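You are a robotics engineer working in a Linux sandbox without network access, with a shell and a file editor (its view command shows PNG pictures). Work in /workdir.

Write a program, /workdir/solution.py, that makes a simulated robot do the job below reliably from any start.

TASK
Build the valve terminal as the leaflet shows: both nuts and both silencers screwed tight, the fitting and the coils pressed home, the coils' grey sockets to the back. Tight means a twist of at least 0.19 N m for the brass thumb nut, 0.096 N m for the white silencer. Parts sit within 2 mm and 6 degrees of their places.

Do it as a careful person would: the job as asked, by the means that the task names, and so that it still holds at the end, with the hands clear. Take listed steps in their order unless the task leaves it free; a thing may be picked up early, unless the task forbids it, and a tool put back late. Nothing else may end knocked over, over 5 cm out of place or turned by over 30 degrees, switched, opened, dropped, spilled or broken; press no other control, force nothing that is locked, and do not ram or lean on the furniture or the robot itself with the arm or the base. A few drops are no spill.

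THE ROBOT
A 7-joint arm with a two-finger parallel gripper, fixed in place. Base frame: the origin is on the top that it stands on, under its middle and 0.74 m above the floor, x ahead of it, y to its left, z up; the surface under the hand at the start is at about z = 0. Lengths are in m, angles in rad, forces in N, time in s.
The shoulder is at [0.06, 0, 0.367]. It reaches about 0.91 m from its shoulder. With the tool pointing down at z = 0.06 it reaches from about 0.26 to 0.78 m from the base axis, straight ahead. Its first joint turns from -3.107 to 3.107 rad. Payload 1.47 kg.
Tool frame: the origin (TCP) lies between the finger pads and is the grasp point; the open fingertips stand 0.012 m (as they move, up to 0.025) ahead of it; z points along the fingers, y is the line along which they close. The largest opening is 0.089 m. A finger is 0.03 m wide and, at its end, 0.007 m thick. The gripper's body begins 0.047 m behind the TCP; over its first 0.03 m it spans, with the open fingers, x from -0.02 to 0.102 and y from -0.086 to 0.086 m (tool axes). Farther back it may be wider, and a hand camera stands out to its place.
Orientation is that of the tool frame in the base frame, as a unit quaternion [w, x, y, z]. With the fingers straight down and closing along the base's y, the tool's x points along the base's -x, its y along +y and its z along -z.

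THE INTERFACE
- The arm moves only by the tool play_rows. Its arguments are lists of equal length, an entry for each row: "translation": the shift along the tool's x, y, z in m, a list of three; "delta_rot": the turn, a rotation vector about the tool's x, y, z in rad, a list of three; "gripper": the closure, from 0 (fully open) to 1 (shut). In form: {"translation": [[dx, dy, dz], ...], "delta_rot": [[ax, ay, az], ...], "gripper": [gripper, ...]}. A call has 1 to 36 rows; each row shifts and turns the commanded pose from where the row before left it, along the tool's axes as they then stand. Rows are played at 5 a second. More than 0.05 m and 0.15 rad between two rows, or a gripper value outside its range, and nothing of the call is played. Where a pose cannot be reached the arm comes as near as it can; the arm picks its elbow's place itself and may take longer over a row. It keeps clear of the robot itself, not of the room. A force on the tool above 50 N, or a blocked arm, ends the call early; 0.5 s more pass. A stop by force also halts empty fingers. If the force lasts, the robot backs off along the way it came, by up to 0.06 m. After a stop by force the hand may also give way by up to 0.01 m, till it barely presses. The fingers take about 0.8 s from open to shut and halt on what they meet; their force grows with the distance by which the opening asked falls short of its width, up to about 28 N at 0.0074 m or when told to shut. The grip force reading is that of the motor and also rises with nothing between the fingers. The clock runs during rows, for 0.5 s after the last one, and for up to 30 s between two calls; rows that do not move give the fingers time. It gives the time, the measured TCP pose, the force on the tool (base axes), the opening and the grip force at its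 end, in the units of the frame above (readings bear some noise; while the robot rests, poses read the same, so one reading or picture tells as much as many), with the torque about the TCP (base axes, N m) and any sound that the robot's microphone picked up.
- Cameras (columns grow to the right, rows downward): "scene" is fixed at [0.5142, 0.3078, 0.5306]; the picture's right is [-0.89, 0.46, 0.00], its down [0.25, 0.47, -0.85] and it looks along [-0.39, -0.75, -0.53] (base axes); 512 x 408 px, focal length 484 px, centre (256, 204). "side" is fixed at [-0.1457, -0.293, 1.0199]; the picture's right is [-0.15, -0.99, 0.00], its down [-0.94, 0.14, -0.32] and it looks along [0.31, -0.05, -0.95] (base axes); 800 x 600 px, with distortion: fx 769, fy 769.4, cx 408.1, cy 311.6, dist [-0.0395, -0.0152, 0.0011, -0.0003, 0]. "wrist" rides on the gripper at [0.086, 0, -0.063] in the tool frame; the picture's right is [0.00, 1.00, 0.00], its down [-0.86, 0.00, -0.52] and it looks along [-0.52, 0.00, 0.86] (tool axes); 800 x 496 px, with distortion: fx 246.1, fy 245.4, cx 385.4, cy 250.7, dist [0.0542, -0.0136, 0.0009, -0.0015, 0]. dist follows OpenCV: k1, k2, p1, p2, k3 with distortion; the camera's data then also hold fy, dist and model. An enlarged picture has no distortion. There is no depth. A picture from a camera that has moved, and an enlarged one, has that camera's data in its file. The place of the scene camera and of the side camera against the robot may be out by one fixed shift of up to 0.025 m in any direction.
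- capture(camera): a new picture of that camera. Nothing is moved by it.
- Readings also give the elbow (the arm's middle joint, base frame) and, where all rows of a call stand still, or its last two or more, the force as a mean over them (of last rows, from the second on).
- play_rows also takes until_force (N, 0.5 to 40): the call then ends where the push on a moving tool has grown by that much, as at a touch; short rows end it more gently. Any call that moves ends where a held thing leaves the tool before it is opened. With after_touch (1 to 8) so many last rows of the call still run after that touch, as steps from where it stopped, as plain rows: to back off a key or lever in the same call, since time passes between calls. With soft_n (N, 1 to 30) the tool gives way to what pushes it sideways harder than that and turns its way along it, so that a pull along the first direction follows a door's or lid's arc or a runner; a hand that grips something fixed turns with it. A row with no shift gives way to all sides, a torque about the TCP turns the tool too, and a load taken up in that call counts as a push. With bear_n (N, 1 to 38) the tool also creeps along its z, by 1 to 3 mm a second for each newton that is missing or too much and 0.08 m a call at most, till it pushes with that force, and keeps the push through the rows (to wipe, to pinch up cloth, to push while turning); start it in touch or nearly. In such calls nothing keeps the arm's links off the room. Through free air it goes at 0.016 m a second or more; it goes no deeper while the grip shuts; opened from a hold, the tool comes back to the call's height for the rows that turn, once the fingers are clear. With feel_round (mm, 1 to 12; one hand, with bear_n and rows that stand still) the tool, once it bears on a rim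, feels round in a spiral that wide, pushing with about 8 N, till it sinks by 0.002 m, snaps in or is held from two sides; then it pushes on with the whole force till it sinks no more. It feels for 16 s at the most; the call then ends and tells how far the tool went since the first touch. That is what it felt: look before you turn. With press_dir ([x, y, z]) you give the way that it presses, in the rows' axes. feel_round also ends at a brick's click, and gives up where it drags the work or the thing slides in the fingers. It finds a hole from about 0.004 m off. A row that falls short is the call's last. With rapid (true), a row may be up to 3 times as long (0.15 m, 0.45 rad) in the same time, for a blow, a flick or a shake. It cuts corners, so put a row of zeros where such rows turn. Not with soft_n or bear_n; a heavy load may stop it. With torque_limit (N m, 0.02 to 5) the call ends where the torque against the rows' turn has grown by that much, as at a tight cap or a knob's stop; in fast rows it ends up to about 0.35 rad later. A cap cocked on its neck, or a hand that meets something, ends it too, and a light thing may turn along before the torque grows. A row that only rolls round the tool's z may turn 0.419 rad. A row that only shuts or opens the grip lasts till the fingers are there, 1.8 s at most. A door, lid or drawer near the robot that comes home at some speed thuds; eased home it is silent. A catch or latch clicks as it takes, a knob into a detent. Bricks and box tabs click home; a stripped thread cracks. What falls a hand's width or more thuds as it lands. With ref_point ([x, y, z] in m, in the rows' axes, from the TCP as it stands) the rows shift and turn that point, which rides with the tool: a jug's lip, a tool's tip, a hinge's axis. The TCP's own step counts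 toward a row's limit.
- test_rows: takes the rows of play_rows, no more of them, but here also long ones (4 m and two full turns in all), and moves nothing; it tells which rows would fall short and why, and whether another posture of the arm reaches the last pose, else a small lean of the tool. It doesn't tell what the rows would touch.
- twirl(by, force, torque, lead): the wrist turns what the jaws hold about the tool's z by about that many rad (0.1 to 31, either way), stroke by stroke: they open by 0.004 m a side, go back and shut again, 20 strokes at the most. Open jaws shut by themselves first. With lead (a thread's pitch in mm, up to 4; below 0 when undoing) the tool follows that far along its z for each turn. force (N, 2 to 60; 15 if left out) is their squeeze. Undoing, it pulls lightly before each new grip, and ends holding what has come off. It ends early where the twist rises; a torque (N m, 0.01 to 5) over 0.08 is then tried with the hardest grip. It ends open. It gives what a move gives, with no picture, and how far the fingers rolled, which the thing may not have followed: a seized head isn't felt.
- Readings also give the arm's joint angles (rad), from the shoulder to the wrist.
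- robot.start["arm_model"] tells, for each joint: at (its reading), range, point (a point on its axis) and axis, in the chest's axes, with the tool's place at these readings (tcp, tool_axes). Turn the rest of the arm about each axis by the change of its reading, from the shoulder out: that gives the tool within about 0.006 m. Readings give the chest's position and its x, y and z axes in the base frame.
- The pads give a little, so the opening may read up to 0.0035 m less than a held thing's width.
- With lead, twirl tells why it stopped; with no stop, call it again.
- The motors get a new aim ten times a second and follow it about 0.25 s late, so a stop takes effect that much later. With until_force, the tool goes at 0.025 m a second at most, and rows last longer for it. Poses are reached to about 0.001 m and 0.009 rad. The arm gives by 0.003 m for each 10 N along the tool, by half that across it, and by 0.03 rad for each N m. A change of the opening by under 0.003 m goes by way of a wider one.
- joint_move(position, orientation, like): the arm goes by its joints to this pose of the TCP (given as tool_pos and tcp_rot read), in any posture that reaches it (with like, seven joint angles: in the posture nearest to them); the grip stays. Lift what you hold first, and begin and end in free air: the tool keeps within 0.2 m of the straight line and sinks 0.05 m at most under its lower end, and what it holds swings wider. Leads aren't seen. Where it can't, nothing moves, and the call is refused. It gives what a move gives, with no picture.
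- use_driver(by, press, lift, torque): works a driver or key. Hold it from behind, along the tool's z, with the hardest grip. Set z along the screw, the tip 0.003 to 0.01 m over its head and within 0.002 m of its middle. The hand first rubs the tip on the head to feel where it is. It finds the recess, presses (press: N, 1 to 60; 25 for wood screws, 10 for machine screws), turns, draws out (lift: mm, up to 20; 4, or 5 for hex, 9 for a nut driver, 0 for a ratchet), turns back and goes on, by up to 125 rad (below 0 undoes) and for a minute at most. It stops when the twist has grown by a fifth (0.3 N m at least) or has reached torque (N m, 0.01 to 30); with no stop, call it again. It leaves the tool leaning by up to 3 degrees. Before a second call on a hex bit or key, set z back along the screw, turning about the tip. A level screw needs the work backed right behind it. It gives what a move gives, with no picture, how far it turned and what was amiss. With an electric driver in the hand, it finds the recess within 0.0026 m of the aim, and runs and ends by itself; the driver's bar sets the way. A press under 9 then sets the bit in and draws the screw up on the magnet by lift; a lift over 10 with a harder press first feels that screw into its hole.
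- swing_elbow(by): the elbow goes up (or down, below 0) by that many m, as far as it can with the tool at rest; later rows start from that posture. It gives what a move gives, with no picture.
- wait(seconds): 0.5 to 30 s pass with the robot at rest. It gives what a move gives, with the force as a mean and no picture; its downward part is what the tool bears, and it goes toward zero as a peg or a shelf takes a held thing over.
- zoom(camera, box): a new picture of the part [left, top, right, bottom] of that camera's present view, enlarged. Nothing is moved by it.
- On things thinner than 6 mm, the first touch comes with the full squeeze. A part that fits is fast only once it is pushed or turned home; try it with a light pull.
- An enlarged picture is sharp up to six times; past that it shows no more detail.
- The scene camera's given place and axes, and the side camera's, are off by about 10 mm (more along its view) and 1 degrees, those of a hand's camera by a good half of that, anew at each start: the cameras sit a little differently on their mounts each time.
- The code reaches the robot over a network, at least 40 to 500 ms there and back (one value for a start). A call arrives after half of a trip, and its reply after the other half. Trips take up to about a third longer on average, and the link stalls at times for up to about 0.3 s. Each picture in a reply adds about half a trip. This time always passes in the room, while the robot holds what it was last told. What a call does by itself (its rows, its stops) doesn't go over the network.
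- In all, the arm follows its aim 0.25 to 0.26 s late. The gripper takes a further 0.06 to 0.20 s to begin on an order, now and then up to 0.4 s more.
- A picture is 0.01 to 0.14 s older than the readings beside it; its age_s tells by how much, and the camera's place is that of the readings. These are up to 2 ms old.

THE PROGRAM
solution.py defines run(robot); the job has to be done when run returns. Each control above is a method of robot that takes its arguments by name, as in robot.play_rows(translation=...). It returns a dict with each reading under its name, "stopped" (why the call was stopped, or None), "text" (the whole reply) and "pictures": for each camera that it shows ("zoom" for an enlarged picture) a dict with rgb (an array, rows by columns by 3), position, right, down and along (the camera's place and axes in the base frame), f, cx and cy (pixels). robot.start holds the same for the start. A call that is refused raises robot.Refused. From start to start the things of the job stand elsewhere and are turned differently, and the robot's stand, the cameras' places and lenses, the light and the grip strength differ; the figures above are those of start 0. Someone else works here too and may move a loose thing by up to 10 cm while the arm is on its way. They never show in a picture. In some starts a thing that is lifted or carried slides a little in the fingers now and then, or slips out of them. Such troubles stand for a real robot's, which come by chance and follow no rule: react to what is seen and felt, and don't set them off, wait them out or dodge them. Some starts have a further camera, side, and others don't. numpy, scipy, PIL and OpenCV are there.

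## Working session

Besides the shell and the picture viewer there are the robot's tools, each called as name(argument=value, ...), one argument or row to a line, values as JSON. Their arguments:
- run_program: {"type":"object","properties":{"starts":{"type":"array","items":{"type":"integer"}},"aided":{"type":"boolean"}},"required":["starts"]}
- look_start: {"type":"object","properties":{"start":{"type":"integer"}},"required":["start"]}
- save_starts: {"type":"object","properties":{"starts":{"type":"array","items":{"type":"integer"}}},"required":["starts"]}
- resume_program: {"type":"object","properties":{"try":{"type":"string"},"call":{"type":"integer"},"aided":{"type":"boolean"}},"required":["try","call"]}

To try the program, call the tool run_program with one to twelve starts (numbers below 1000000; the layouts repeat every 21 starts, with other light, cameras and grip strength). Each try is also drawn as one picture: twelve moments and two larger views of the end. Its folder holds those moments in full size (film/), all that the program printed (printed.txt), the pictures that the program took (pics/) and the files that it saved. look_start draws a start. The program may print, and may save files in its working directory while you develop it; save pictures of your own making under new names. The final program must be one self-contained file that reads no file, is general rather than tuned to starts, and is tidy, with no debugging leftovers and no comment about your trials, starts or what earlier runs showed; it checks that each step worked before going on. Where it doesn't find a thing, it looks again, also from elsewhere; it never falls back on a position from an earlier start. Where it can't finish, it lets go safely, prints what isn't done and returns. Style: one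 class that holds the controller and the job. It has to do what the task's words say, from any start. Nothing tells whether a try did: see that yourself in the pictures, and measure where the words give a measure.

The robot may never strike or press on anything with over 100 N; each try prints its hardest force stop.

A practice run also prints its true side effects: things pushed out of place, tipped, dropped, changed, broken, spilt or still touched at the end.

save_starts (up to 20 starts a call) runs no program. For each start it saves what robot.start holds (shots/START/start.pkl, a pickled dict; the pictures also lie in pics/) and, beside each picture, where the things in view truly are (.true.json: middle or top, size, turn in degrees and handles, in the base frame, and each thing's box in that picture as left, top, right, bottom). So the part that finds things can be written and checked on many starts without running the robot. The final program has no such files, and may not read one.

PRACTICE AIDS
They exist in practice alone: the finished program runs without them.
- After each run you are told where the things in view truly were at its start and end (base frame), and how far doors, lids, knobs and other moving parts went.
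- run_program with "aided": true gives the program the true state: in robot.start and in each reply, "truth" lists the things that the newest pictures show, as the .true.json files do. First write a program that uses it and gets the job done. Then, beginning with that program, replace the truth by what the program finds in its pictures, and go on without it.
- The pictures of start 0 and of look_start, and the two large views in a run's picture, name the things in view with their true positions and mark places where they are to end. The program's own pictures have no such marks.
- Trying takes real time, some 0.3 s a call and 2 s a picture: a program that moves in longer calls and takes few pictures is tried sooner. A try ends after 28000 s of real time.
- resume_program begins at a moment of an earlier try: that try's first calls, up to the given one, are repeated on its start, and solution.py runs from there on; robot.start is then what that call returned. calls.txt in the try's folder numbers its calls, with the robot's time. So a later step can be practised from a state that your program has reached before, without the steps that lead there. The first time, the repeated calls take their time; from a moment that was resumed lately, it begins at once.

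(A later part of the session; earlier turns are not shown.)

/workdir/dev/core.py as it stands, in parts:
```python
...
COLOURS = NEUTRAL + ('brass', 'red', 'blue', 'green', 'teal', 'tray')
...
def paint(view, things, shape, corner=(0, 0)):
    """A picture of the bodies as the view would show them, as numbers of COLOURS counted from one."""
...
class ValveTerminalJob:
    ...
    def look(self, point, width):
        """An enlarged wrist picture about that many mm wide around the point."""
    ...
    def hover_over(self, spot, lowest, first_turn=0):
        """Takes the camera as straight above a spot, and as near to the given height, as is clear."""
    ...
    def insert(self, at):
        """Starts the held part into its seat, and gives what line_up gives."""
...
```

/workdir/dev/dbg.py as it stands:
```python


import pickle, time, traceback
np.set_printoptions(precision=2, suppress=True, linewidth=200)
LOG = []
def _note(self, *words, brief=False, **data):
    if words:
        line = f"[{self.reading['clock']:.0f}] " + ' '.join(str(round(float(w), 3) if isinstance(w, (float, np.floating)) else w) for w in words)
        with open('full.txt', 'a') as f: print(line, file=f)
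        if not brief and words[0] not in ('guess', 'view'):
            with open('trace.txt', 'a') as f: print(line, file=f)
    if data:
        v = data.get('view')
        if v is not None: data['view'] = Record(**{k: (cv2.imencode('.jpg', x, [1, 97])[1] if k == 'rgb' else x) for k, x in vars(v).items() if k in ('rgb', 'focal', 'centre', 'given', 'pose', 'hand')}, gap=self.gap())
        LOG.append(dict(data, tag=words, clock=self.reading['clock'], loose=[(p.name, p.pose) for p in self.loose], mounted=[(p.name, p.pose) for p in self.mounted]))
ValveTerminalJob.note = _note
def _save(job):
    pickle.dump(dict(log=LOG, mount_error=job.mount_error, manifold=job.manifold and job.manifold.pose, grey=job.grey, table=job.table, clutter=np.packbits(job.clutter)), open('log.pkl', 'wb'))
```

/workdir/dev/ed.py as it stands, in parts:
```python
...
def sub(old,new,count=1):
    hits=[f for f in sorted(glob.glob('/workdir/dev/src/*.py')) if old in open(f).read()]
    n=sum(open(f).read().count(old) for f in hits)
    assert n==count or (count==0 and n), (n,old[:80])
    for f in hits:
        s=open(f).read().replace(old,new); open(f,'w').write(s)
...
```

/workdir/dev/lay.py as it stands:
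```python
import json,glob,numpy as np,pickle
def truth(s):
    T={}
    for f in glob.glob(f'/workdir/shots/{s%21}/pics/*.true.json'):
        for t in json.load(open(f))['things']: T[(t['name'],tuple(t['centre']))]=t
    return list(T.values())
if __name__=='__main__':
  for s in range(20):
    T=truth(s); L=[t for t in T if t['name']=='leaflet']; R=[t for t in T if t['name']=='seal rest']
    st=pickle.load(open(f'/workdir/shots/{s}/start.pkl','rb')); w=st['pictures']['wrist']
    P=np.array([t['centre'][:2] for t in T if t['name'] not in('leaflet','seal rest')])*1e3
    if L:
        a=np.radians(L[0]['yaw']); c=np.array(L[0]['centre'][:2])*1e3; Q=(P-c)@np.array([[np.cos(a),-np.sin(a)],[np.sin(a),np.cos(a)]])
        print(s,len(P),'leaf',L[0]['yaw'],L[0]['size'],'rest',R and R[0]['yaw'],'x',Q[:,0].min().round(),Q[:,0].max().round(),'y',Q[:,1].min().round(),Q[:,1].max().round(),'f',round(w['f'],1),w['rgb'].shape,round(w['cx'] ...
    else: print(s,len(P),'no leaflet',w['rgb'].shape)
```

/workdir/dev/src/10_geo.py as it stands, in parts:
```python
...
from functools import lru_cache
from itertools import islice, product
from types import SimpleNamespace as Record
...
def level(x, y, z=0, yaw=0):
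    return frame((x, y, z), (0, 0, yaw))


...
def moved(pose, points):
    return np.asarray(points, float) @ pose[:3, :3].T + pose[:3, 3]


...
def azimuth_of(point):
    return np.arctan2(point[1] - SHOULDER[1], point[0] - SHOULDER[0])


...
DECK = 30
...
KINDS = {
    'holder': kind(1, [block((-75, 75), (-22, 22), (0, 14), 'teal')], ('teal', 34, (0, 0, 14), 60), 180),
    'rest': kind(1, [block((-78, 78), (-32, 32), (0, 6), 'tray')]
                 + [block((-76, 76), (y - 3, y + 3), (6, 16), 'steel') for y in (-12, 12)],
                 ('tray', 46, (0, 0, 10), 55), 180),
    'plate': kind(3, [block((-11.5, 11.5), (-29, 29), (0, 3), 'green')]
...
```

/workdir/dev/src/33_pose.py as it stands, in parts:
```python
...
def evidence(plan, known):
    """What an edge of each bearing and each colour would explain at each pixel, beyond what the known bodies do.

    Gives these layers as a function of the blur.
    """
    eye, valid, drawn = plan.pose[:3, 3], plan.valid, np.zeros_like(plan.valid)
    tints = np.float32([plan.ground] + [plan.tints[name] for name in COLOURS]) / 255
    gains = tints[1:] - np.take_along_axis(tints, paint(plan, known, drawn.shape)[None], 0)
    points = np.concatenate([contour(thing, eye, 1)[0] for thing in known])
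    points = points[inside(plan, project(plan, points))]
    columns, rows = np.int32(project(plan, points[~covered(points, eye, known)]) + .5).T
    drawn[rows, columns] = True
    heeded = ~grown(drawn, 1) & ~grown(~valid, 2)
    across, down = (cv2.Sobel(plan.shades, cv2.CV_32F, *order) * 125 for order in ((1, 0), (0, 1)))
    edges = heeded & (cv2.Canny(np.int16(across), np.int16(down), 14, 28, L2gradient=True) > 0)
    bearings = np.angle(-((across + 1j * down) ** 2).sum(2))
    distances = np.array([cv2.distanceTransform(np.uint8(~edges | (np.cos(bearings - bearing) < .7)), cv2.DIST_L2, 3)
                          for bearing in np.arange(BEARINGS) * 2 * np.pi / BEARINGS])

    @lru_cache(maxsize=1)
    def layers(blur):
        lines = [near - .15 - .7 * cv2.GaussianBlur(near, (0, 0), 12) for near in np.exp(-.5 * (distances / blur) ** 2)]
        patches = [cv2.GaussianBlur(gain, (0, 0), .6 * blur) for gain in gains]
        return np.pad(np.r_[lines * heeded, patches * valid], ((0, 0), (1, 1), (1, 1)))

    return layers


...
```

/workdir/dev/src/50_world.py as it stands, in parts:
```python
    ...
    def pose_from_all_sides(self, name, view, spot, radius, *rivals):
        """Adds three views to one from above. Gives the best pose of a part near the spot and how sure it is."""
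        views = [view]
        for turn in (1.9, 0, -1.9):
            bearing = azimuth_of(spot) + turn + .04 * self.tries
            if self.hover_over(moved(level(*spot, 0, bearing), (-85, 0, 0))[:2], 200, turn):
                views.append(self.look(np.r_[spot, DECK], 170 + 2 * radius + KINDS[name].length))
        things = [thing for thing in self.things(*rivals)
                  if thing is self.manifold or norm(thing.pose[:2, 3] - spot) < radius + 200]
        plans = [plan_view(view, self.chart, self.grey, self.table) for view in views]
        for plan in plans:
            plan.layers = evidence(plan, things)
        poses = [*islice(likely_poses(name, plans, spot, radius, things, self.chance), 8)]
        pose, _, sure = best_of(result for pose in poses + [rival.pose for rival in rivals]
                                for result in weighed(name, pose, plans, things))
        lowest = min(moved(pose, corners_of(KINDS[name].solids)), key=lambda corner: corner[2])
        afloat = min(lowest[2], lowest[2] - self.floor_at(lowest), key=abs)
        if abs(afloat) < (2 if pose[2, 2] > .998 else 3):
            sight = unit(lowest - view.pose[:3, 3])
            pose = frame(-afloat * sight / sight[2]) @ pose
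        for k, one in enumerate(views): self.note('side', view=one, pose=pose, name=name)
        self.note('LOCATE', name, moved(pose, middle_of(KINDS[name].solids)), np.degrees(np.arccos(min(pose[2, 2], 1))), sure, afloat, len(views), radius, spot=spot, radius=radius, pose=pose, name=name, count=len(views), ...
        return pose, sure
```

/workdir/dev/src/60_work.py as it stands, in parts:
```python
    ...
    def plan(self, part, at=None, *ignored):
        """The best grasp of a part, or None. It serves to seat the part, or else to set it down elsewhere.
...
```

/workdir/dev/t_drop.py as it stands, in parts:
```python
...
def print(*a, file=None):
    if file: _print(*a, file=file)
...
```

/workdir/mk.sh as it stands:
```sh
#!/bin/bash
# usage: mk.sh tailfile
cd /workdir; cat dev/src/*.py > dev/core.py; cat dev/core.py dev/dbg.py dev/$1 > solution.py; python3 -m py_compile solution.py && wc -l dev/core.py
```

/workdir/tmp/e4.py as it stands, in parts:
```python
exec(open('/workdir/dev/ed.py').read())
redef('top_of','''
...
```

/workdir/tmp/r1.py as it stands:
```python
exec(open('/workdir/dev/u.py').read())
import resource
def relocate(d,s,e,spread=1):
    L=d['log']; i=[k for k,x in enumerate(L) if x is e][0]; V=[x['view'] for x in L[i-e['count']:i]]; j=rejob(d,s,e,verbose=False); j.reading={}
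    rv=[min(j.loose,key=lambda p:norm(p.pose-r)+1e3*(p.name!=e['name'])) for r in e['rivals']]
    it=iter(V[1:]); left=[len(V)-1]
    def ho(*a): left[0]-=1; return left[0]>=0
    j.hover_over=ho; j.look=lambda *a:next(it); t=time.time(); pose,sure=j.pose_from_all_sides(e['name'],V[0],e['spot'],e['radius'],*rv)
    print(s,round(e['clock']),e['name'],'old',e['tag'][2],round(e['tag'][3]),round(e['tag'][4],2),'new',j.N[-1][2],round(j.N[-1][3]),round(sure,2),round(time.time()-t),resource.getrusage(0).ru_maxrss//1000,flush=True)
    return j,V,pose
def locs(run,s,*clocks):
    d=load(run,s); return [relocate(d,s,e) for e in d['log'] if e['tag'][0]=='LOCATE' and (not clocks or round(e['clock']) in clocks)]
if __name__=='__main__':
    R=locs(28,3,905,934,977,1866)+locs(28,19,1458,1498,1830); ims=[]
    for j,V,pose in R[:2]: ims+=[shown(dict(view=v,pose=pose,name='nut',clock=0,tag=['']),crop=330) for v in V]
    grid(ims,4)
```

```bash
cd /workdir && cp -r dev/src dev/src_bak_ctx8 && cat > tmp/e1.py <<'EOF'
exec(open('/workdir/dev/ed.py').read())
sub('''        for turn in (1.9, 0, -1.9):
            bearing = azimuth_of(spot) + turn + .04 * self.tries
            if self.hover_over(moved(level(*spot, 0, bearing), (-85, 0, 0))[:2], 200, turn):
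                views.append(self.look(np.r_[spot, DECK], 170 + 2 * radius + KINDS[name].length))
''','''        for side, turn in ((1.2, -.4), (-1.2, .4), (np.pi, 1.5)):
            bearing = azimuth_of(spot) + side + .04 * self.tries
            if self.hover_over(moved(level(*spot, 0, bearing), (85, 0, 0))[:2], 200, turn):
                views.append(self.look(np.r_[spot, 45], 160 + 2 * radius + KINDS[name].length))
''',1)
sub('''    tints = np.float32([plan.ground] + [plan.tints[name] for name in COLOURS]) / 255
    gains = tints[1:] - np.take_along_axis(tints, paint(plan, known, drawn.shape)[None], 0)
''','''    tints = np.int16([plan.ground] + [plan.tints[name] for name in COLOURS])
    gains = tints[1:] - np.take_along_axis(tints, paint(plan, known, drawn.shape)[None], 0)
''',1)
sub('''        lines = [near - .15 - .7 * cv2.GaussianBlur(near, (0, 0), 12) for near in np.exp(-.5 * (distances / blur) ** 2)]
        patches = [cv2.GaussianBlur(gain, (0, 0), .6 * blur) for gain in gains]
        return np.pad(np.r_[lines * heeded, patches * valid], ((0, 0), (1, 1), (1, 1)))
''','''        nearness = (np.exp(-.5 * (distance / blur) ** 2) for distance in distances)
        lines = (heeded * (near - .15 - .7 * cv2.GaussianBlur(near, (0, 0), 12)) for near in nearness)
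        patches = (valid * cv2.GaussianBlur(np.float32(gain) / 255, (0, 0), .6 * blur) for gain in gains)
        return np.array([np.pad(np.float16(layer), 1) for layer in chain(lines, patches)])
''',1)
sub('from itertools import islice, product','from itertools import chain, islice, product',1)
EOF
python3 tmp/e1.py; grep -n "chain" dev/src/*.py; cat dev/ed.py; timeout 500 python3 tmp/r1.py
```

```text
dev/src/10_geo.py:7:from itertools import chain, islice, product
dev/src/33_pose.py:60:        return np.array([np.pad(np.float16(layer), 1) for layer in chain(lines, patches)])
dev/src/40_job.py:62:        chain, points, axes = np.eye(4), [], []
dev/src/40_job.py:64:            points.append(moved(chain, point))
dev/src/40_job.py:65:            axes.append(chain[:3, :3] @ axis)
dev/src/40_job.py:68:            chain = chain @ link
dev/src/40_job.py:69:        return chain @ self.tool_zero, np.array(points), np.array(axes)
import glob
def sub(old,new,count=1):
    hits=[f for f in sorted(glob.glob('/workdir/dev/src/*.py')) if old in open(f).read()]
    n=sum(open(f).read().count(old) for f in hits)
    assert n==count or (count==0 and n), (n,old[:80])
    for f in hits:
        s=open(f).read().replace(old,new); open(f,'w').write(s)
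def redef(name,new):
    """replace a whole def (top-level or method)"""
    import re
    for f in sorted(glob.glob('/workdir/dev/src/*.py')):
        s=open(f).read(); m=re.search(r'^( *)def '+name+r'\(',s,re.M)
        if m:
            ind=len(m.group(1)); rest=s[m.end():]
            e=re.search(r'\n\n+ {0,%d}[^\s]'%ind,rest)
            end=m.end()+(e.start()+1 if e else len(rest))
            open(f,'w').write(s[:m.start()]+new.strip('\n')+'\n'+s[end:] if new.strip() else s[:m.start()]+s[end:].lstrip('\n')); return
    raise KeyError(name)
3 905 nut old [ 490.31 -164.57   75.19] 0 1.0 new [ 490.28 -164.46   86.69] 176 0.83 6 258
3 934 nut old [ 490.34 -164.98   75.72] 0 0.99 new [ 490.34 -164.98   75.71] 0 0.77 5 285
3 977 nut old [433.88 -99.05  85.87] 0 0.86 new [428.12 -81.06  45.64] 148 0.22 8 364
3 1866 nut old [433.7  -99.42  85.9 ] 0 0.91 new [433.7  -99.48  85.98] 0 0.69 9 394
19 1458 bar old [ 393.83 -376.87   20.59] 0 0.97 new [ 393.83 -376.88   20.63] 0 0.77 7 394
19 1498 bar old [ 396.04 -384.76    7.36] 7 1.02 new [ 391.79 -379.89    7.3 ] 7 1.09 8 394
19 1830 bar old [ 388.14 -371.79    8.16] 89 1.28 new [ 392.65 -377.29    8.18] 89 1.24 7 396
```

```bash
cd /workdir && cat > tmp/e1.py <<'EOF'
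exec(open('/workdir/dev/ed.py').read())
sub('chain, points, axes = np.eye(4), [], []','motion, points, axes = np.eye(4), [], []')
sub('points.append(moved(chain, point))','points.append(moved(motion, point))')
sub('axes.append(chain[:3, :3] @ axis)','axes.append(motion[:3, :3] @ axis)')
sub('chain = chain @ link','motion = motion @ link')
sub('return chain @ self.tool_zero','return motion @ self.tool_zero')
EOF
python3 tmp/e1.py; sed -i 's/^ORDER, DROPS, SALT, CAP = .*/ORDER, DROPS, SALT, CAP = (2, 1, 2, 0, 2, 1), 1, 2, 2400/' dev/t_drop.py; rm -rf tmp/grp/*; ./mk.sh t_drop.py
```

```text
1968 dev/core.py
```

run_program(
  starts=[3,19,1,10,11,14],
  aided=true,
)

```text
start 3: the program ran to its end; ended at 1137 s after 644 calls; force stops 0; side effects: none; picture: runs/029_start3/film.png
truly, at the start (base frame, m): green seal plate middle [0.373, 0.14, 0.018], turned -33.0 degrees; blue valve middle [0.407, -0.204, 0.029], turned 34.0 degrees; green seal plate middle [0.418, 0.11, 0.018], turned -33.0 degrees; red valve middle [0.301, 0.074, 0.029], turned -142.0 degrees; green seal plate middle [0.463, 0.081, 0.018], turned -33.0 degrees; yellow valve middle [0.324, -0.17, 0.029], turned -55.0 degrees; clamp bar middle [0.263, -0.059, 0.006], turned -103.0 degrees; black solenoid coil middle [0.755, -0.342, 0.013], turned 7.0 degrees; black solenoid coil middle [0.621, -0.095, 0.013], turned -176.0 degrees; black solenoid coil middle [0.653, -0.222, 0.013], turned 88.0 degrees; brass thumb nut middle [0.744, -0.24, 0.011], turned -122.0 degrees; brass thumb nut middle [0.52, -0.487, 0.011], turned -169.0 degrees; white silencer middle [0.568, -0.252, 0.026], turned 142.0 degrees; white silencer middle [0.579, -0.159, 0.022], turned -56.0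 degrees; blue supply fitting middle [0.492, -0.264, 0.014], turned 74.0 degrees; seal rest middle [0.418, 0.11, 0.008], turned -33.0 degrees
truly, at the end (base frame, m): green seal plate middle [0.517, -0.163, 0.032], turned -45.0 degrees; blue valve middle [0.463, -0.109, 0.062], turned -45.0 degrees; green seal plate middle [0.49, -0.136, 0.032], turned -45.0 degrees; red valve middle [0.49, -0.137, 0.062], turned -45.0 degrees; green seal plate middle [0.463, -0.109, 0.032], turned -45.0 degrees; yellow valve middle [0.517, -0.162, 0.062], turned -45.0 degrees; clamp bar middle [0.48, -0.145, 0.069], turned -45.0 degrees; black solenoid coil middle [0.755, -0.342, 0.013], turned 7.0 degrees; black solenoid coil middle [0.621, -0.095, 0.013], turned -176.0 degrees; black solenoid coil middle [0.653, -0.222, 0.013], turned 88.0 degrees; brass thumb nut middle [0.744, -0.24, 0.011], turned -122.0 degrees; brass thumb nut middle [0.52, -0.487, 0.011], turned -169.0 degrees; white silencer middle [0.568, -0.252, 0.026], turned 142.0 degrees; white silencer middle [0.579, -0.159, 0.022], turned -56.0 degrees; blue supply fitting middle [0.456, -0.073, 0.035], turned 141.0 degrees; seal rest middle [0.418, 0.11, 0.008], turned -33.0 degrees
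blue valve:ok/1 red valve:ok/1 yellow valve:ok/1 bar:ok/1 real 898 cpu 207

start 19: the program ran to its end; ended at 1403 s after 829 calls; force stops 0; side effects: none; picture: runs/029_start19/film.png
truly, at the start (base frame, m): green seal plate middle [0.329, 0.113, 0.018], turned -44.0 degrees; blue valve middle [0.323, -0.215, 0.029], turned -42.0 degrees; green seal plate middle [0.367, 0.075, 0.018], turned -44.0 degrees; red valve middle [0.307, 0.265, 0.029], turned 83.0 degrees; green seal plate middle [0.406, 0.037, 0.018], turned -44.0 degrees; yellow valve middle [0.206, 0.052, 0.029], turned 173.0 degrees; clamp bar middle [0.51, -0.042, 0.006], turned -56.0 degrees; black solenoid coil middle [0.635, -0.17, 0.013], turned 4.0 degrees; black solenoid coil middle [0.511, -0.127, 0.013], turned -23.0 degrees; black solenoid coil middle [0.72, -0.149, 0.013], turned 6.0 degrees; brass thumb nut middle [0.709, -0.358, 0.011], turned -75.0 degrees; brass thumb nut middle [0.381, -0.228, 0.011], turned -82.0 degrees; white silencer middle [0.74, -0.304, 0.022], turned 17.0 degrees; white silencer middle [0.676, -0.441, 0.022], turned 165.0 degrees; blue supply fitting middle [0.645, -0.226, 0.014], turned 95.0 degrees; leaflet middle [0.584, 0.103, 0.133], turned -47.0 degrees
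truly, at the end (base frame, m): green seal plate middle [0.446, -0.162, 0.032], turned -45.0 degrees; blue valve middle [0.392, -0.11, 0.062], turned -45.0 degrees; green seal plate middle [0.419, -0.136, 0.032], turned -44.0 degrees; red valve middle [0.419, -0.136, 0.062], turned -45.0 degrees; green seal plate middle [0.392, -0.109, 0.032], turned -45.0 degrees; yellow valve middle [0.446, -0.163, 0.062], turned -45.0 degrees; clamp bar middle [0.41, -0.146, 0.069], turned -45.0 degrees; black solenoid coil middle [0.635, -0.17, 0.013], turned 4.0 degrees; black solenoid coil middle [0.511, -0.127, 0.013], turned -23.0 degrees; black solenoid coil middle [0.72, -0.149, 0.013], turned 6.0 degrees; brass thumb nut middle [0.709, -0.358, 0.011], turned -75.0 degrees; brass thumb nut middle [0.381, -0.228, 0.011], turned -82.0 degrees; white silencer middle [0.74, -0.304, 0.022], turned 17.0 degrees; white silencer middle [0.676, -0.441, 0.022], turned 165.0 degrees; blue supply fitting middle [0.386, -0.073, 0.035], turned 140.0 degrees; seal rest middle [0.367, 0.075, 0.008], turned -44.0 degrees
blue valve:ok/4 red valve:ok/2 yellow valve:ok/1 bar:ok/1 real 1111 cpu 315

start 1: the program ran to its end; ended at 1947 s after 1113 calls; force stops 0; side effects: vt nut0 on the floor; picture: runs/029_start1/film.png
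truly, at the start (base frame, m): green seal plate middle [0.252, 0.132, 0.018], turned -42.0 degrees; blue valve middle [0.351, 0.205, 0.029], turned -54.0 degrees; green seal plate middle [0.292, 0.096, 0.018], turned -42.0 degrees; red valve middle [0.249, -0.115, 0.029], turned -158.0 degrees; green seal plate middle [0.332, 0.06, 0.018], turned -42.0 degrees; yellow valve middle [0.443, -0.283, 0.029], turned 97.0 degrees; clamp bar middle [0.509, 0.01, 0.006], turned 166.0 degrees; black solenoid coil middle [0.691, -0.144, 0.013], turned -33.0 degrees; black solenoid coil middle [0.789, -0.318, 0.013], turned -31.0 degrees; black solenoid coil middle [0.7, -0.227, 0.013], turned 176.0 degrees; brass thumb nut middle [0.78, -0.207, 0.011], turned 23.0 degrees; brass thumb nut middle [0.469, -0.442, 0.011], turned -5.0 degrees; white silencer middle [0.611, -0.128, 0.022], turned 144.0 degrees; white silencer middle [0.51, -0.249, 0.022], turned 103.0 degrees; blue supply fitting middle [0.835, -0.276, 0.014], turned 49.0 degrees; seal rest middle [0.292, 0.096, 0.008], turned -42.0 degrees
truly, at the end (base frame, m): green seal plate middle [0.481, -0.128, 0.032], turned -45.0 degrees; blue valve middle [0.428, -0.073, 0.062], turned -45.0 degrees; green seal plate middle [0.454, -0.1, 0.032], turned -45.0 degrees; red valve middle [0.454, -0.101, 0.062], turned -46.0 degrees; green seal plate middle [0.428, -0.073, 0.032], turned -45.0 degrees; yellow valve middle [0.481, -0.128, 0.062], turned -45.0 degrees; clamp bar middle [0.445, -0.109, 0.069], turned 135.0 degrees; black solenoid coil middle [0.443, -0.059, 0.076], turned -44.0 degrees; black solenoid coil middle [0.496, -0.113, 0.076], turned -45.0 degrees; black solenoid coil middle [0.469, -0.086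, 0.076], turned -45.0 degrees; brass thumb nut middle [-0.568, -1.439, -0.727], turned -119.0 degrees; brass thumb nut middle [0.469, -0.442, 0.011], turned -5.0 degrees; white silencer middle [0.611, -0.128, 0.022], turned 144.0 degrees; white silencer middle [0.51, -0.249, 0.022], turned 103.0 degrees; blue supply fitting middle [0.421, -0.038, 0.035], turned -78.0 degrees; fitting holder middle [0.614, -0.302, 0.007], turned -45.0 degrees
nut:FAIL/16 nut:FAIL/15 coil:ok/1 coil:ok/1 coil:ok/1 real 1543 cpu 463

start 10: the program ran to its end; ended at 1783 s after 918 calls; force stops 0; side effects: none; picture: runs/029_start10/film.png
truly, at the start (base frame, m): green seal plate middle [0.272, 0.143, 0.018], turned -73.0 degrees; blue valve middle [0.275, 0.291, 0.029], turned -149.0 degrees; green seal plate middle [0.288, 0.091, 0.018], turned -73.0 degrees; red valve middle [0.252, -0.149, 0.029], turned -15.0 degrees; green seal plate middle [0.304, 0.039, 0.018], turned -73.0 degrees; yellow valve middle [0.341, -0.103, 0.029], turned 40.0 degrees; clamp bar middle [0.418, 0.125, 0.006], turned 132.0 degrees; black solenoid coil middle [0.516, -0.027, 0.013], turned 73.0 degrees; black solenoid coil middle [0.646, -0.198, 0.013], turned -61.0 degrees; black solenoid coil middle [0.478, -0.277, 0.013], turned 111.0 degrees; brass thumb nut middle [0.809, -0.073, 0.011], turned 147.0 degrees; brass thumb nut middle [0.488, -0.363, 0.011], turned -154.0 degrees; white silencer middle [0.727, -0.368, 0.022], turned -36.0 degrees; white silencer middle [0.678, -0.093, 0.022], turned 177.0 degrees; blue supply fitting middle [0.645, -0.128, 0.014], turned 16.0 degrees; leaflet middle [0.656, 0.144, 0.133], turned -45.0 degrees
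truly, at the end (base frame, m): green seal plate middle [0.481, -0.127, 0.032], turned 135.0 degrees; blue valve middle [0.428, -0.074, 0.062], turned -45.0 degrees; green seal plate middle [0.454, -0.101, 0.032], turned 135.0 degrees; red valve middle [0.454, -0.1, 0.062], turned -44.0 degrees; green seal plate middle [0.427, -0.074, 0.032], turned -45.0 degrees; yellow valve middle [0.482, -0.127, 0.062], turned -46.0 degrees; clamp bar middle [0.445, -0.11, 0.069], turned 135.0 degrees; black solenoid coil middle [0.497, -0.112, 0.076], turned 135.0 degrees; black solenoid coil middle [0.442, -0.059, 0.076], turned -44.0 degrees; black solenoid coil middle [0.469, -0.085, 0.076], turned -43.0 degrees; brass thumb nut middle [0.492, -0.156, 0.086], turned -112.0 degrees; brass thumb nut middle [0.398, -0.063, 0.086], turned -81.0 degrees; white silencer middle [0.727, -0.368, 0.022], turned -36.0 degrees; white silencer middle [0.678, -0.093, 0.022], turned 177.0 degrees; blue supply fitting middle [0.421, -0.038, 0.035], turned 61.0 degrees; fitting holder middle [0.614, -0.302, 0.007], turned -45.0 degrees
nut:ok/1 nut:ok/1 coil:ok/1 coil:ok/1 coil:ok/1 real 1144 cpu 167

start 11: the program ran to its end; ended at 1701 s after 983 calls; force stops 0; side effects: none; picture: runs/029_start11/film.png
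truly, at the start (base frame, m): green seal plate middle [0.314, 0.035, 0.018], turned -72.0 degrees; blue valve middle [0.061, -0.165, 0.029], turned -53.0 degrees; green seal plate middle [0.331, -0.016, 0.018], turned -72.0 degrees; red valve middle [0.175, -0.162, 0.029], turned -39.0 degrees; green seal plate middle [0.347, -0.067, 0.018], turned -72.0 degrees; yellow valve middle [0.189, -0.048, 0.029], turned 174.0 degrees; clamp bar middle [0.15, -0.319, 0.006], turned -117.0 degrees; black solenoid coil middle [0.428, -0.514, 0.013], turned -76.0 degrees; black solenoid coil middle [0.35, -0.476, 0.013], turned 141.0 degrees; black solenoid coil middle [0.006, -0.509, 0.013], turned 57.0 degrees; brass thumb nut middle [0.375, -0.137, 0.011], turned 78.0 degrees; brass thumb nut middle [0.409, -0.456, 0.011], turned -63.0 degrees; white silencer middle [0.288, -0.561, 0.01], turned -72.0 degrees; white silencer middle [0.327, -0.348, 0.022], turned 1.0 degrees; blue supply fitting middle [0.06, -0.522, 0.014], turned -27.0 degrees; fitting holder middle [0.22, -0.565, 0.007], turned -88.0 degrees
truly, at the end (base frame, m): green seal plate middle [0.25, -0.331, 0.032], turned 90.0 degrees; blue valve middle [0.061, -0.165, 0.029], turned -53.0 degrees; green seal plate middle [0.25, -0.292, 0.032], turned 89.0 degrees; red valve middle [0.175, -0.162, 0.029], turned -39.0 degrees; green seal plate middle [0.25, -0.255, 0.032], turned -90.0 degrees; yellow valve middle [0.189, -0.048, 0.029], turned 174.0 degrees; clamp bar middle [0.025, -0.368, 0.006], turned -95.0 degrees; black solenoid coil middle [0.428, -0.514, 0.013], turned -76.0 degrees; black solenoid coil middle [0.35, -0.476, 0.013], turned 141.0 degrees; black solenoid coil middle [0.006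, -0.509, 0.013], turned 57.0 degrees; brass thumb nut middle [0.375, -0.137, 0.011], turned 78.0 degrees; brass thumb nut middle [0.409, -0.456, 0.011], turned -63.0 degrees; white silencer middle [0.256, -0.397, 0.045], turned -82.0 degrees; white silencer middle [0.256, -0.189, 0.045], turned 4.0 degrees; blue supply fitting middle [0.271, -0.225, 0.035], turned 38.0 degrees; fitting holder middle [0.22, -0.565, 0.007], turned -88.0 degrees
fitting:ok/1 silencer:ok/1 silencer:ok/2 plate:ok/1 plate:ok/1 plate:ok/1 real 1157 cpu 249

start 14: the program ran to its end; ended at 1222 s after 620 calls; force stops 0; side effects: vt yellow is still touched; picture: runs/029_start14/film.png
truly, at the start (base frame, m): green seal plate middle [0.325, 0.286, 0.018], turned -68.0 degrees; blue valve middle [0.268, 0.039, 0.029], turned 5.0 degrees; green seal plate middle [0.346, 0.236, 0.018], turned -68.0 degrees; red valve middle [0.225, 0.138, 0.029], turned -82.0 degrees; green seal plate middle [0.366, 0.186, 0.018], turned -68.0 degrees; yellow valve middle [0.419, -0.195, 0.029], turned 99.0 degrees; clamp bar middle [0.295, -0.091, 0.006], turned 121.0 degrees; black solenoid coil middle [0.654, -0.146, 0.013], turned -17.0 degrees; black solenoid coil middle [0.64, -0.213, 0.013], turned -147.0 degrees; black solenoid coil middle [0.448, -0.266, 0.013], turned -169.0 degrees; brass thumb nut middle [0.588, -0.018, 0.011], turned 123.0 degrees; brass thumb nut middle [0.484, 0.081, 0.011], turned -49.0 degrees; white silencer middle [0.682, -0.191, 0.022], turned -109.0 degrees; white silencer middle [0.512, -0.201, 0.015], turned 56.0 degrees; blue supply fitting middle [0.768, -0.296, 0.014], turned 90.0 degrees; seal rest middle [0.346, 0.236, 0.008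], turned -68.0 degrees
truly, at the end (base frame, m): green seal plate middle [0.445, -0.092, 0.031], turned 135.0 degrees; blue valve middle [0.392, -0.039, 0.062], turned -45.0 degrees; green seal plate middle [0.419, -0.066, 0.032], turned 135.0 degrees; red valve middle [0.419, -0.066, 0.062], turned -44.0 degrees; green seal plate middle [0.392, -0.038, 0.032], turned 135.0 degrees; yellow valve middle [0.336, 0.086, 0.232], turned -47.0 degrees; clamp bar middle [0.295, -0.091, 0.006], turned 121.0 degrees; black solenoid coil middle [0.654, -0.146, 0.013], turned -17.0 degrees; black solenoid coil middle [0.64, -0.213, 0.013], turned -147.0 degrees; black solenoid coil middle [0.448, -0.266, 0.013], turned -169.0 degrees; brass thumb nut middle [0.588, -0.018, 0.011], turned 123.0 degrees; brass thumb nut middle [0.484, 0.081, 0.011], turned -49.0 degrees; white silencer middle [0.682, -0.191, 0.022], turned -109.0 degrees; white silencer middle [0.512, -0.201, 0.015], turned 56.0 degrees; blue supply fitting middle [0.386, -0.002, 0.035], turned 23.0 degrees; seal rest middle [0.346, 0.236, 0.008], turned -68.0 degrees
yellow valve:FAIL/17 real 1187 cpu 318
```

```bash
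cd /workdir && for s in 10 1; do echo == $s; grep -E "DROP|TROUBLE|SEAT|SHOVE|SLIP|FELT|TRUTH|refused|no route|LOCATE|heard: [^s]" runs/029_start$s/trace.txt | cut -c1-150 | head -40; done
```

```text
== 10
[167] refused [277.55 109.78 116.83] [ 0.61 -0.24 -0.13  3.08  0.88  0.24 -1.83] it found no way there; nothing moved
[174] refused [277.55 109.78 116.83] [ 0.61 -0.24 -0.13  3.08  0.88  0.24 -1.83] it found no way there; nothing moved
[179] refused [277.55 109.78 116.83] [ 0.61 -0.24 -0.13  3.08  0.88  0.24 -1.83] it found no way there; nothing moved
[184] refused [277.55 109.78 116.83] [ 0.61 -0.24 -0.13  3.08  0.88  0.24 -1.83] it found no way there; nothing moved
[184] no route [277.55 109.78 116.83] [ 0.61 -0.52 -0.07  3.07  0.42  0.56 -0.9 ] [249.4  156.1  164.76]
[206] LOCATE plate [286.91  91.93  17.79] 1.529 1.264 0.03 4 45
[494] DROP hover nut [398.07 -62.31  90.66]
[499] TROUBLE the nut slipped out of the fingers 
[520] LOCATE nut [400.44 -22.    42.13] 90.002 1.496 0.727 4 45
[520] SEAT? nut [-15.77  31.8  -32.87] 0.0 -0.0
[544] LOCATE nut [400.37 -21.93  42.08] 90.099 1.476 0.718 4 45
[569] refused [372.62 132.72 122.89] [-0.04  0.09  0.1   2.86 -1.07 -0.22 -0.59] it found no way there; nothing moved
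[628] FELT [-0.54 -0.71 -0.2 ] stopped in row 5: it sank and bears again, or is held from two sides; the commanded pose is now the measured one
[876] DROP above nut [ 491.1  -156.74  110.39]
[881] TROUBLE the nut slipped out of the fingers 
[905] LOCATE nut [ 488.22 -133.62   81.04] 106.665 1.357 3.295 4 45
[905] SEAT? nut [-14.99   3.39   9.15] 0.0 -0.287
[930] LOCATE nut [ 488.07 -133.43   80.96] 106.842 1.314 3.202 4 45
[982] LOCATE nut [ 382.89 -207.26   12.62] 93.005 1.358 0.249 4 45
[1260] DROP above coil [438.47 -61.67 113.67]
[1265] TROUBLE the coil slipped out of the fingers 
[1286] LOCATE coil [ 493.12 -130.99   99.97] 28.571 0.155 50.103 4 100
[1308] LOCATE coil [402.03 -82.04 105.84] 44.548 0.119 53.151 4 100
[1324] SEAT? coil [241.3   45.1  -62.97] 15.956 1.0
[1362] TRUTH True [(0, -44.0, [0.442, -0.059, 0.076])]
[1389] DROP hover coil [464.95 -88.89  98.64]
[1394] TROUBLE the coil slipped out of the fingers 
[1409] LOCATE coil [467.87 -84.75  76.22] 0.0 1.212 1.298 4 100
[1409] SEAT? coil [-0.5  -0.43  0.02] 0.134 1.0
[1433] TRUTH True [(0, -44.0, [0.442, -0.059, 0.076]), (0, -44.0, [0.469, -0.086, 0.076])]
[1448] LOCATE coil [450.1  176.28  11.77] 89.178 1.193 0.312 4 45
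[1476] SLIP
[1505] LOCATE coil [456.73  76.98  11.6 ] 91.217 1.285 -0.545 4 45
[1574] DROP way coil [495.14 -67.32 112.61]
[1579] TROUBLE the coil slipped out of the fingers 
[1605] LOCATE coil [487.63 -34.79  11.82] 86.496 1.174 -1.16 4 45
[1605] SEAT? coil [-73.87  53.94 -52.  ] 159.451 0.061
[1635] LOCATE coil [487.75 -33.96  12.07] 88.333 1.228 -1.491 4 45
[1684] LOCATE coil [519.1    5.78  11.73] 91.542 1.117 -0.795 4 45
[1767] TRUTH False [(180, 135.0, [0.496, -0.112, 0.076]), (0, -44.0, [0.442, -0.059, 0.076]), (0, -43.0, [0.469, -0.085, 0.076])]
== 1
[98] TROUBLE the fitting is not where it was 
[110] LOCATE fitting [ 767.15 -263.39    7.46] 86.213 1.28 -0.792 4 45
[110] SEAT? fitting [415.32  92.69 -14.49] 0.0 0.066
[123] LOCATE fitting [ 767.29 -263.26    7.43] 86.6 1.261 -0.037 4 45
[531] DROP above nut [398.7  -63.28 109.56]
[534] > play_rows [385.7  -48.25 145.25] [1.5, -0.1, 0.7] 57.9 None ['heard: thud, thud, thud']
[535] TROUBLE the nut slipped out of the fingers 
[552] LOCATE nut [ 495.75 -159.38   85.06] 94.177 0.178 42.212 4 100
[571] LOCATE nut [ 597.34 -243.64   33.98] 98.348 0.237 6.465 4 100
[638] LOCATE nut [ 502.2  -139.58   98.9 ] 142.715 0.02 52.958 4 110
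[658] LOCATE nut [ 605.25 -251.01   30.63] 98.317 0.369 3.123 4 110
[684] LOCATE nut [339.68 -24.86  21.42] 95.252 0.385 8.332 4 110
[704] LOCATE nut [ 502.84 -184.6    58.25] 64.217 0.208 16.817 4 110
[704] TROUBLE a nut was not found 
[731] LOCATE nut [ 526.27 -159.79   82.24] 129.468 -0.013 36.023 4 100
[750] LOCATE nut [ 604.17 -141.68   85.64] 85.383 0.287 73.506 4 100
[818] LOCATE nut [112.26 274.31  12.75] 27.94 0.704 1.8 4 60
[829] LOCATE nut [107.45 282.32  19.32] 27.164 0.591 6.581 4 60
[848] LOCATE nut [ 521.77 -156.22   88.03] 129.676 -0.013 41.749 4 110
[870] LOCATE nut [406.56 -44.5   87.85] 110.919 0.301 42.624 4 110
[898] LOCATE nut [341.31 -16.55  34.23] 65.251 0.217 22.734 4 110
[917] LOCATE nut [ 562.48 -184.14   18.03] 61.595 0.306 6.799 4 110
[917] TROUBLE a nut was not found 
[942] LOCATE nut [ 505.96 -149.14  127.28] 55.299 0.159 85.52 4 100
[962] LOCATE nut [430.94 -57.88  89.44] 83.087 0.136 14.239 4 100
[1028] LOCATE nut [ 526.49 -157.93   82.48] 129.933 -0.075 36.214 4 110
[1048] LOCATE nut [ 607.5  -134.83   53.24] 59.911 0.16 41.921 4 110
[1073] LOCATE nut [376.38  13.72  25.54] 59.921 0.272 14.224 4 110
[1092] LOCATE nut [ 506.88 -168.79   87.82] 107.661 0.538 43.038 4 110
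[1092] TROUBLE a nut was not found 
[1119] LOCATE nut [ 499.16 -151.09   87.33] 83.009 0.153 45.169 4 100
[1138] LOCATE nut [399.73 -64.41  89.75] 107.233 0.207 -1.103 4 100
[1207] LOCATE nut [ 517.14 -162.04   69.97] 134.483 0.095 23.722 4 110
[1226] LOCATE nut [401.89 -57.83  88.23] 96.599 0.174 -0.175 4 110
[1252] LOCATE nut [337.02 -22.07  26.29] 95.823 0.257 13.116 4 110
[1272] LOCATE nut [ 492.76 -182.11   56.34] 49.165 0.202 14.102 4 110
[1272] TROUBLE a nut was not found 
[1298] LOCATE nut [ 501.44 -162.67   93.63] 61.426 -0.103 7.502 4 100
[1317] LOCATE nut [ 596.07 -239.82   37.39] 102.402 0.013 23.286 4 100
[1382] LOCATE nut [ 518.48 -157.77   89.69] 129.743 -0.002 43.459 4 110
```

```bash
cd /workdir && for s in 14; do echo == $s; grep -E "DROP|TROUBLE|SEAT|SHOVE|SLIP|FELT|TRUTH|refused|no route|LOCATE|plan|held" runs/029_start$s/trace.txt | cut -c1-150 | tail -50; done
```

```text
== 14
[90] plan fitting -8.553 -1 pitch 16.0 roll 0 side 0 room 7 width 15
[106] held fitting [-5.21  0.   38.15] gap 14.9
[132] plan plate -9.434 -1 pitch 0.0 roll 0 side 0 room 7 width 58
[148] held plate [ 0.28 -0.   20.85] gap 57.9
[175] plan plate -9.492 -1 pitch 0.0 roll 0 side 0 room 7 width 58
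[189] held plate [ 0.19 -0.   20.61] gap 57.6
[211] plan plate -9.545 -1 pitch 0.0 roll 0 side 0 room 7 width 58
[226] held plate [ 0.41 -0.   20.37] gap 57.9
[256] plan blue valve -9.262 -1 pitch -8.0 roll 0 side 0 room 7 width 58
[276] held blue valve [ 2.79  0.   33.78] gap 58.1
[305] plan red valve 1.625 0 pitch -8.0 roll 0 side 0 room 7 width 23
[323] held red valve [ 3.24  0.   41.05] gap 23.0
[346] plan red valve -9.373 -1 pitch 0.0 roll 0 side 0 room 7 width 58
[361] held red valve [-0.21  0.   34.26] gap 58.1
[384] plan yellow valve -9.633 -1 pitch 0.0 roll 0 side 0 room 7 width 58
[398] held yellow valve [-0.1 -0.  34.7] gap 58.0
[437] TROUBLE the yellow valve is not home 
[442] TROUBLE the hand met something on its way down 
[458] LOCATE yellow valve [405.35 -54.96  72.61] 156.486 0.208 -21.256 4 100
[488] LOCATE yellow valve [ 278.96 -124.91   32.09] 87.41 0.117 0.112 4 100
[577] LOCATE yellow valve [222.85 434.76  36.84] 76.602 0.76 0.696 4 60
[598] LOCATE yellow valve [378.01 -17.11  91.41] 73.886 0.101 23.857 4 110
[624] LOCATE yellow valve [ 277.4  -126.33   35.21] 98.362 0.139 4.422 4 110
[648] LOCATE yellow valve [ 709.29 -144.39  101.07] 120.248 0.274 73.108 4 110
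[675] LOCATE yellow valve [478.89 188.77  55.75] 177.94 0.373 27.131 4 110
[675] TROUBLE a yellow valve was not found 
[698] LOCATE yellow valve [368.76 -20.35  87.8 ] 122.178 0.215 31.423 4 100
[719] LOCATE yellow valve [ 308.22 -116.16   49.28] 0.0 0.252 20.177 4 100
[808] LOCATE yellow valve [221.49 432.2   36.42] 77.906 0.768 -0.163 4 60
[822] LOCATE yellow valve [ 16.28 259.81   5.36] 145.023 0.557 -20.978 4 60
[846] LOCATE yellow valve [233.15 441.14  33.9 ] 89.34 0.828 3.267 4 60
[865] LOCATE yellow valve [406.84 -64.87  92.04] 162.723 0.024 -2.837 4 110
[886] LOCATE yellow valve [ 275.6  -108.93   36.94] 17.239 0.228 0.027 4 110
[910] LOCATE yellow valve [ 449.17 -150.04  119.15] 11.244 0.249 54.591 4 110
[935] LOCATE yellow valve [479.09 194.31  47.6 ] 90.144 0.303 18.337 4 110
[935] TROUBLE a yellow valve was not found 
[959] LOCATE yellow valve [398.14 -55.52  79.67] 150.909 0.199 16.916 4 100
[981] LOCATE yellow valve [ 312.08 -108.92   43.72] 134.236 0.165 9.998 4 100
[1078] LOCATE yellow valve [226.43 427.5    9.88] 147.202 0.693 -16.589 4 60
[1096] LOCATE yellow valve [240.05 431.9    2.67] 168.222 0.654 -26.207 4 60
[1119] LOCATE yellow valve [136.68 546.38  10.67] 123.819 0.72 -8.509 4 60
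[1139] LOCATE yellow valve [377.69  11.03 101.07] 0.0 0.04 71.972 4 110
[1161] LOCATE yellow valve [ 310.73 -107.33   46.75] 76.219 0.268 9.715 4 110
[1185] LOCATE yellow valve [ 525.98 -158.97   50.53] 25.432 0.204 11.593 4 110
[1212] LOCATE yellow valve [470.99 181.19  36.75] 101.91 0.177 6.893 4 110
[1212] TROUBLE a yellow valve was not found 
```

```bash
cd /workdir && awk -F'[][]' '$2>=384 && $2<=460' runs/029_start14/full.txt | grep -v -E "guess|view|miss" | cut -c1-170 | head -70; python3 - <<'EOF'
import sys; sys.path.insert(0,'/workdir/dev')
import lay
for s in range(20):
    print(s,[(t['name'].split()[-1],t['tilt']) for t in lay.truth(s) if t.get('tilt')],end='; ')
EOF
```

```text
[384] > play_rows [ 359.56 -162.14  117.32] [-0.1, 0.2, -0.6] 72.3 None []
[384] > zoom [ 359.56 -162.14  117.32] [-0.1, 0.2, -0.6] 72.3 None []
[384] inspect yellow valve [ 418.33 -194.58   -0.02] 0.781
[384] plan yellow valve -9.633 -1 pitch 0.0 roll 0 side 0 room 7 width 58
[386] > play_rows [ 359.33 -161.94  117.43] [0.4, -0.5, 0.3] 72.3 None []
[388] > joint_move [ 418.73 -194.54   95.03] [0.1, -1.1, 0.8] 72.3 None []
[389] > play_rows [ 417.83 -194.34   80.63] [-1.2, 0.6, 0.8] 72.3 None []
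[389] > zoom [ 417.83 -194.34   80.63] [-1.2, 0.6, 0.8] 72.3 None []
[389] near yellow valve [ 0.14  0.01 -0.1 ] 0.733
[391] > joint_move [ 419.35 -194.72   79.98] [-0.1, -0.3, 0.2] 72.3 None []
[394] > play_rows [ 419.65 -195.02   35.48] [0.1, -0.1, 0.6] 72.3 None []
[395] > joint_move [ 418.65 -194.22   34.38] [0.5, -0.1, -0.2] 72.3 None []
[397] > play_rows [ 418.55 -194.72   34.58] [-0.7, -0.4, 0.8] 58.0 None []
[398] > play_rows [ 418.55 -194.72   34.58] [-0.4, 0.8, 0.5] 58.0 None []
[398] held yellow valve [-0.1 -0.  34.7] gap 58.0
[400] > play_rows [ 418.95 -194.62  135.78] [-0.2, 0.7, -1.3] 58.0 None []
[404] > joint_move [445.25 -91.52 136.78] [0.0, -0.4, -0.7] 58.0 None []
[408] > play_rows [445.85 -91.22  81.28] [0.5, -0.9, -0.7] 58.0 None []
[408] > zoom [445.85 -91.22  81.28] [0.5, -0.9, -0.7] 58.0 None []
[408] steady 0.726
[408] seat [0.11 0.14 0.36] [0.01 0.15 0.2 ] 0.426
[410] > joint_move [445.93 -91.89  75.38] [-0.1, -0.6, -0.8] 58.0 None []
[411] > joint_move [444.93 -90.99  74.98] [-0.2, 0.5, -1.5] 58.0 None []
[412] > joint_move [444.63 -92.09  75.88] [0.0, 1.0, -0.8] 58.0 None []
[412] > joint_move [445.03 -91.19  75.48] [-0.3, 0.1, -1.1] 58.0 None []
[413] > joint_move [445.93 -91.79  75.18] [0.3, 0.6, -0.2] 58.0 None []
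[417] > play_rows [445.53 -91.29  66.98] [-0.5, 0.4, 0.2] 58.0 None []
[417] depth 7.08 need 3.2 [0.32 0.19] [-0.5, 0.4, 0.2]
[418] > play_rows [445.53 -91.39  66.88] [-2.2, 0.3, 2.5] 58.0 None []
[418] pushed -1.18 [-2.2, 0.3, 2.5] False
[420] > play_rows [445.43 -91.19  65.98] [-0.6, 0.2, 0.0] 72.1 None []
[421] > play_rows [445.43 -91.09  65.98] [-0.3, -0.4, -1.2] 72.1 None []
[422] > play_rows [444.73 -89.59  99.68] [0.1, 0.5, 0.5] 72.1 None []
[422] > zoom [444.73 -89.59  99.68] [0.1, 0.5, 0.5] 72.1 None []
[422] VERIFY yellow valve [-0.11  0.03  7.67] [ 0.05  0.2  -0.07] 0.508
[424] > play_rows [450.78 -86.09 102.13] [7.0, 5.6, 1.0] 11.3 None []
[426] > play_rows [446.98 -90.69 134.83] [0.4, 0.2, -1.2] 8.6 None []
[430] > joint_move [439.68 -97.49 135.43] [-0.2, -0.6, -0.5] 8.6 None []
[433] > play_rows [440.88 -96.99 103.03] [0.4, 1.3, 0.3] 8.6 stopped in row 10: the force on the tool changed by as much as was asked; the commanded pose now lies on the 
[436] > play_rows [440.18 -97.39  97.13] [-0.7, -0.4, 0.4] 8.6 stopped in row 12: the force on the tool changed by as much as was asked; the commanded pose now lies on th
[436] PRESSED yellow valve 9.731 [-0.7, -0.4, 0.4] False
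[437] > play_rows [437.28 -99.39 126.93] [-0.5, 0.2, -0.7] 8.6 None []
[437] TROUBLE the yellow valve is not home 
[438] > play_rows [437.08 -98.39 146.23] [-0.1, 0.1, -0.3] 8.6 None []
[440] > joint_move [379.58 -76.89 146.03] [0.0, 0.0, -1.5] 8.6 None []
[442] > play_rows [380.08 -75.89 126.63] [-0.6, -0.8, -0.9] 8.6 stopped in row 8: the force on the tool changed by as much as was asked; the commanded pose now lies on th
[442] TROUBLE the hand met something on its way down 
[443] > joint_move [383.78 -75.99 124.33] [-2.7, 1.1, 17.7] 8.6 None []
[443] > zoom [383.78 -75.99 124.33] [-2.7, 1.1, 17.7] 8.6 None []
[443] still yellow valve 0.23
[445] > play_rows [378.38 -78.36 166.5 ] [0.4, 0.3, 0.5] 8.6 None []
[446] > joint_move [375.78 -76.56 236.6 ] [0.7, -0.1, -1.1] 8.6 None []
[446] > zoom [375.78 -76.56 236.6 ] [0.7, -0.1, -1.1] 8.6 None []
[448] > joint_move [399.06 -93.56 167.04] [0.5, 0.0, -1.1] 8.6 None []
[448] > zoom [399.06 -93.56 167.04] [0.5, 0.0, -1.1] 8.6 None []
[451] > joint_move [450.75  -7.36 167.14] [-0.2, 0.0, -0.3] 8.6 None []
[451] > zoom [450.75  -7.36 167.14] [-0.2, 0.0, -0.3] 8.6 None []
[453] > joint_move [ 442.33 -102.4   167.39] [-1.0, -0.1, -0.4] 8.6 None []
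[455] > joint_move [ 413.13 -192.2   166.89] [0.3, 0.1, -0.2] 8.6 None []
[455] > zoom [ 413.13 -192.2   166.89] [0.3, 0.1, -0.2] 8.6 None []
[458] > joint_move [ 357.28 -157.65  166.75] [-0.6, 0.3, -0.5] 8.6 None []
[458] > zoom [ 357.28 -157.65  166.75] [-0.6, 0.3, -0.5] 8.6 None []
[458] side
[458] side
[458] side
[458] side
[458] LOCATE yellow valve [405.35 -54.96  72.61] 156.486 0.208 -21.256 4 100
0 []; 1 []; 2 []; 3 []; 4 []; 5 []; 6 []; 7 []; 8 []; 9 []; 10 []; 11 [('silencer', 93)]; 12 []; 13 []; 14 [('silencer', 65)]; 15 []; 16 []; 17 []; 18 []; 19 []; 
```

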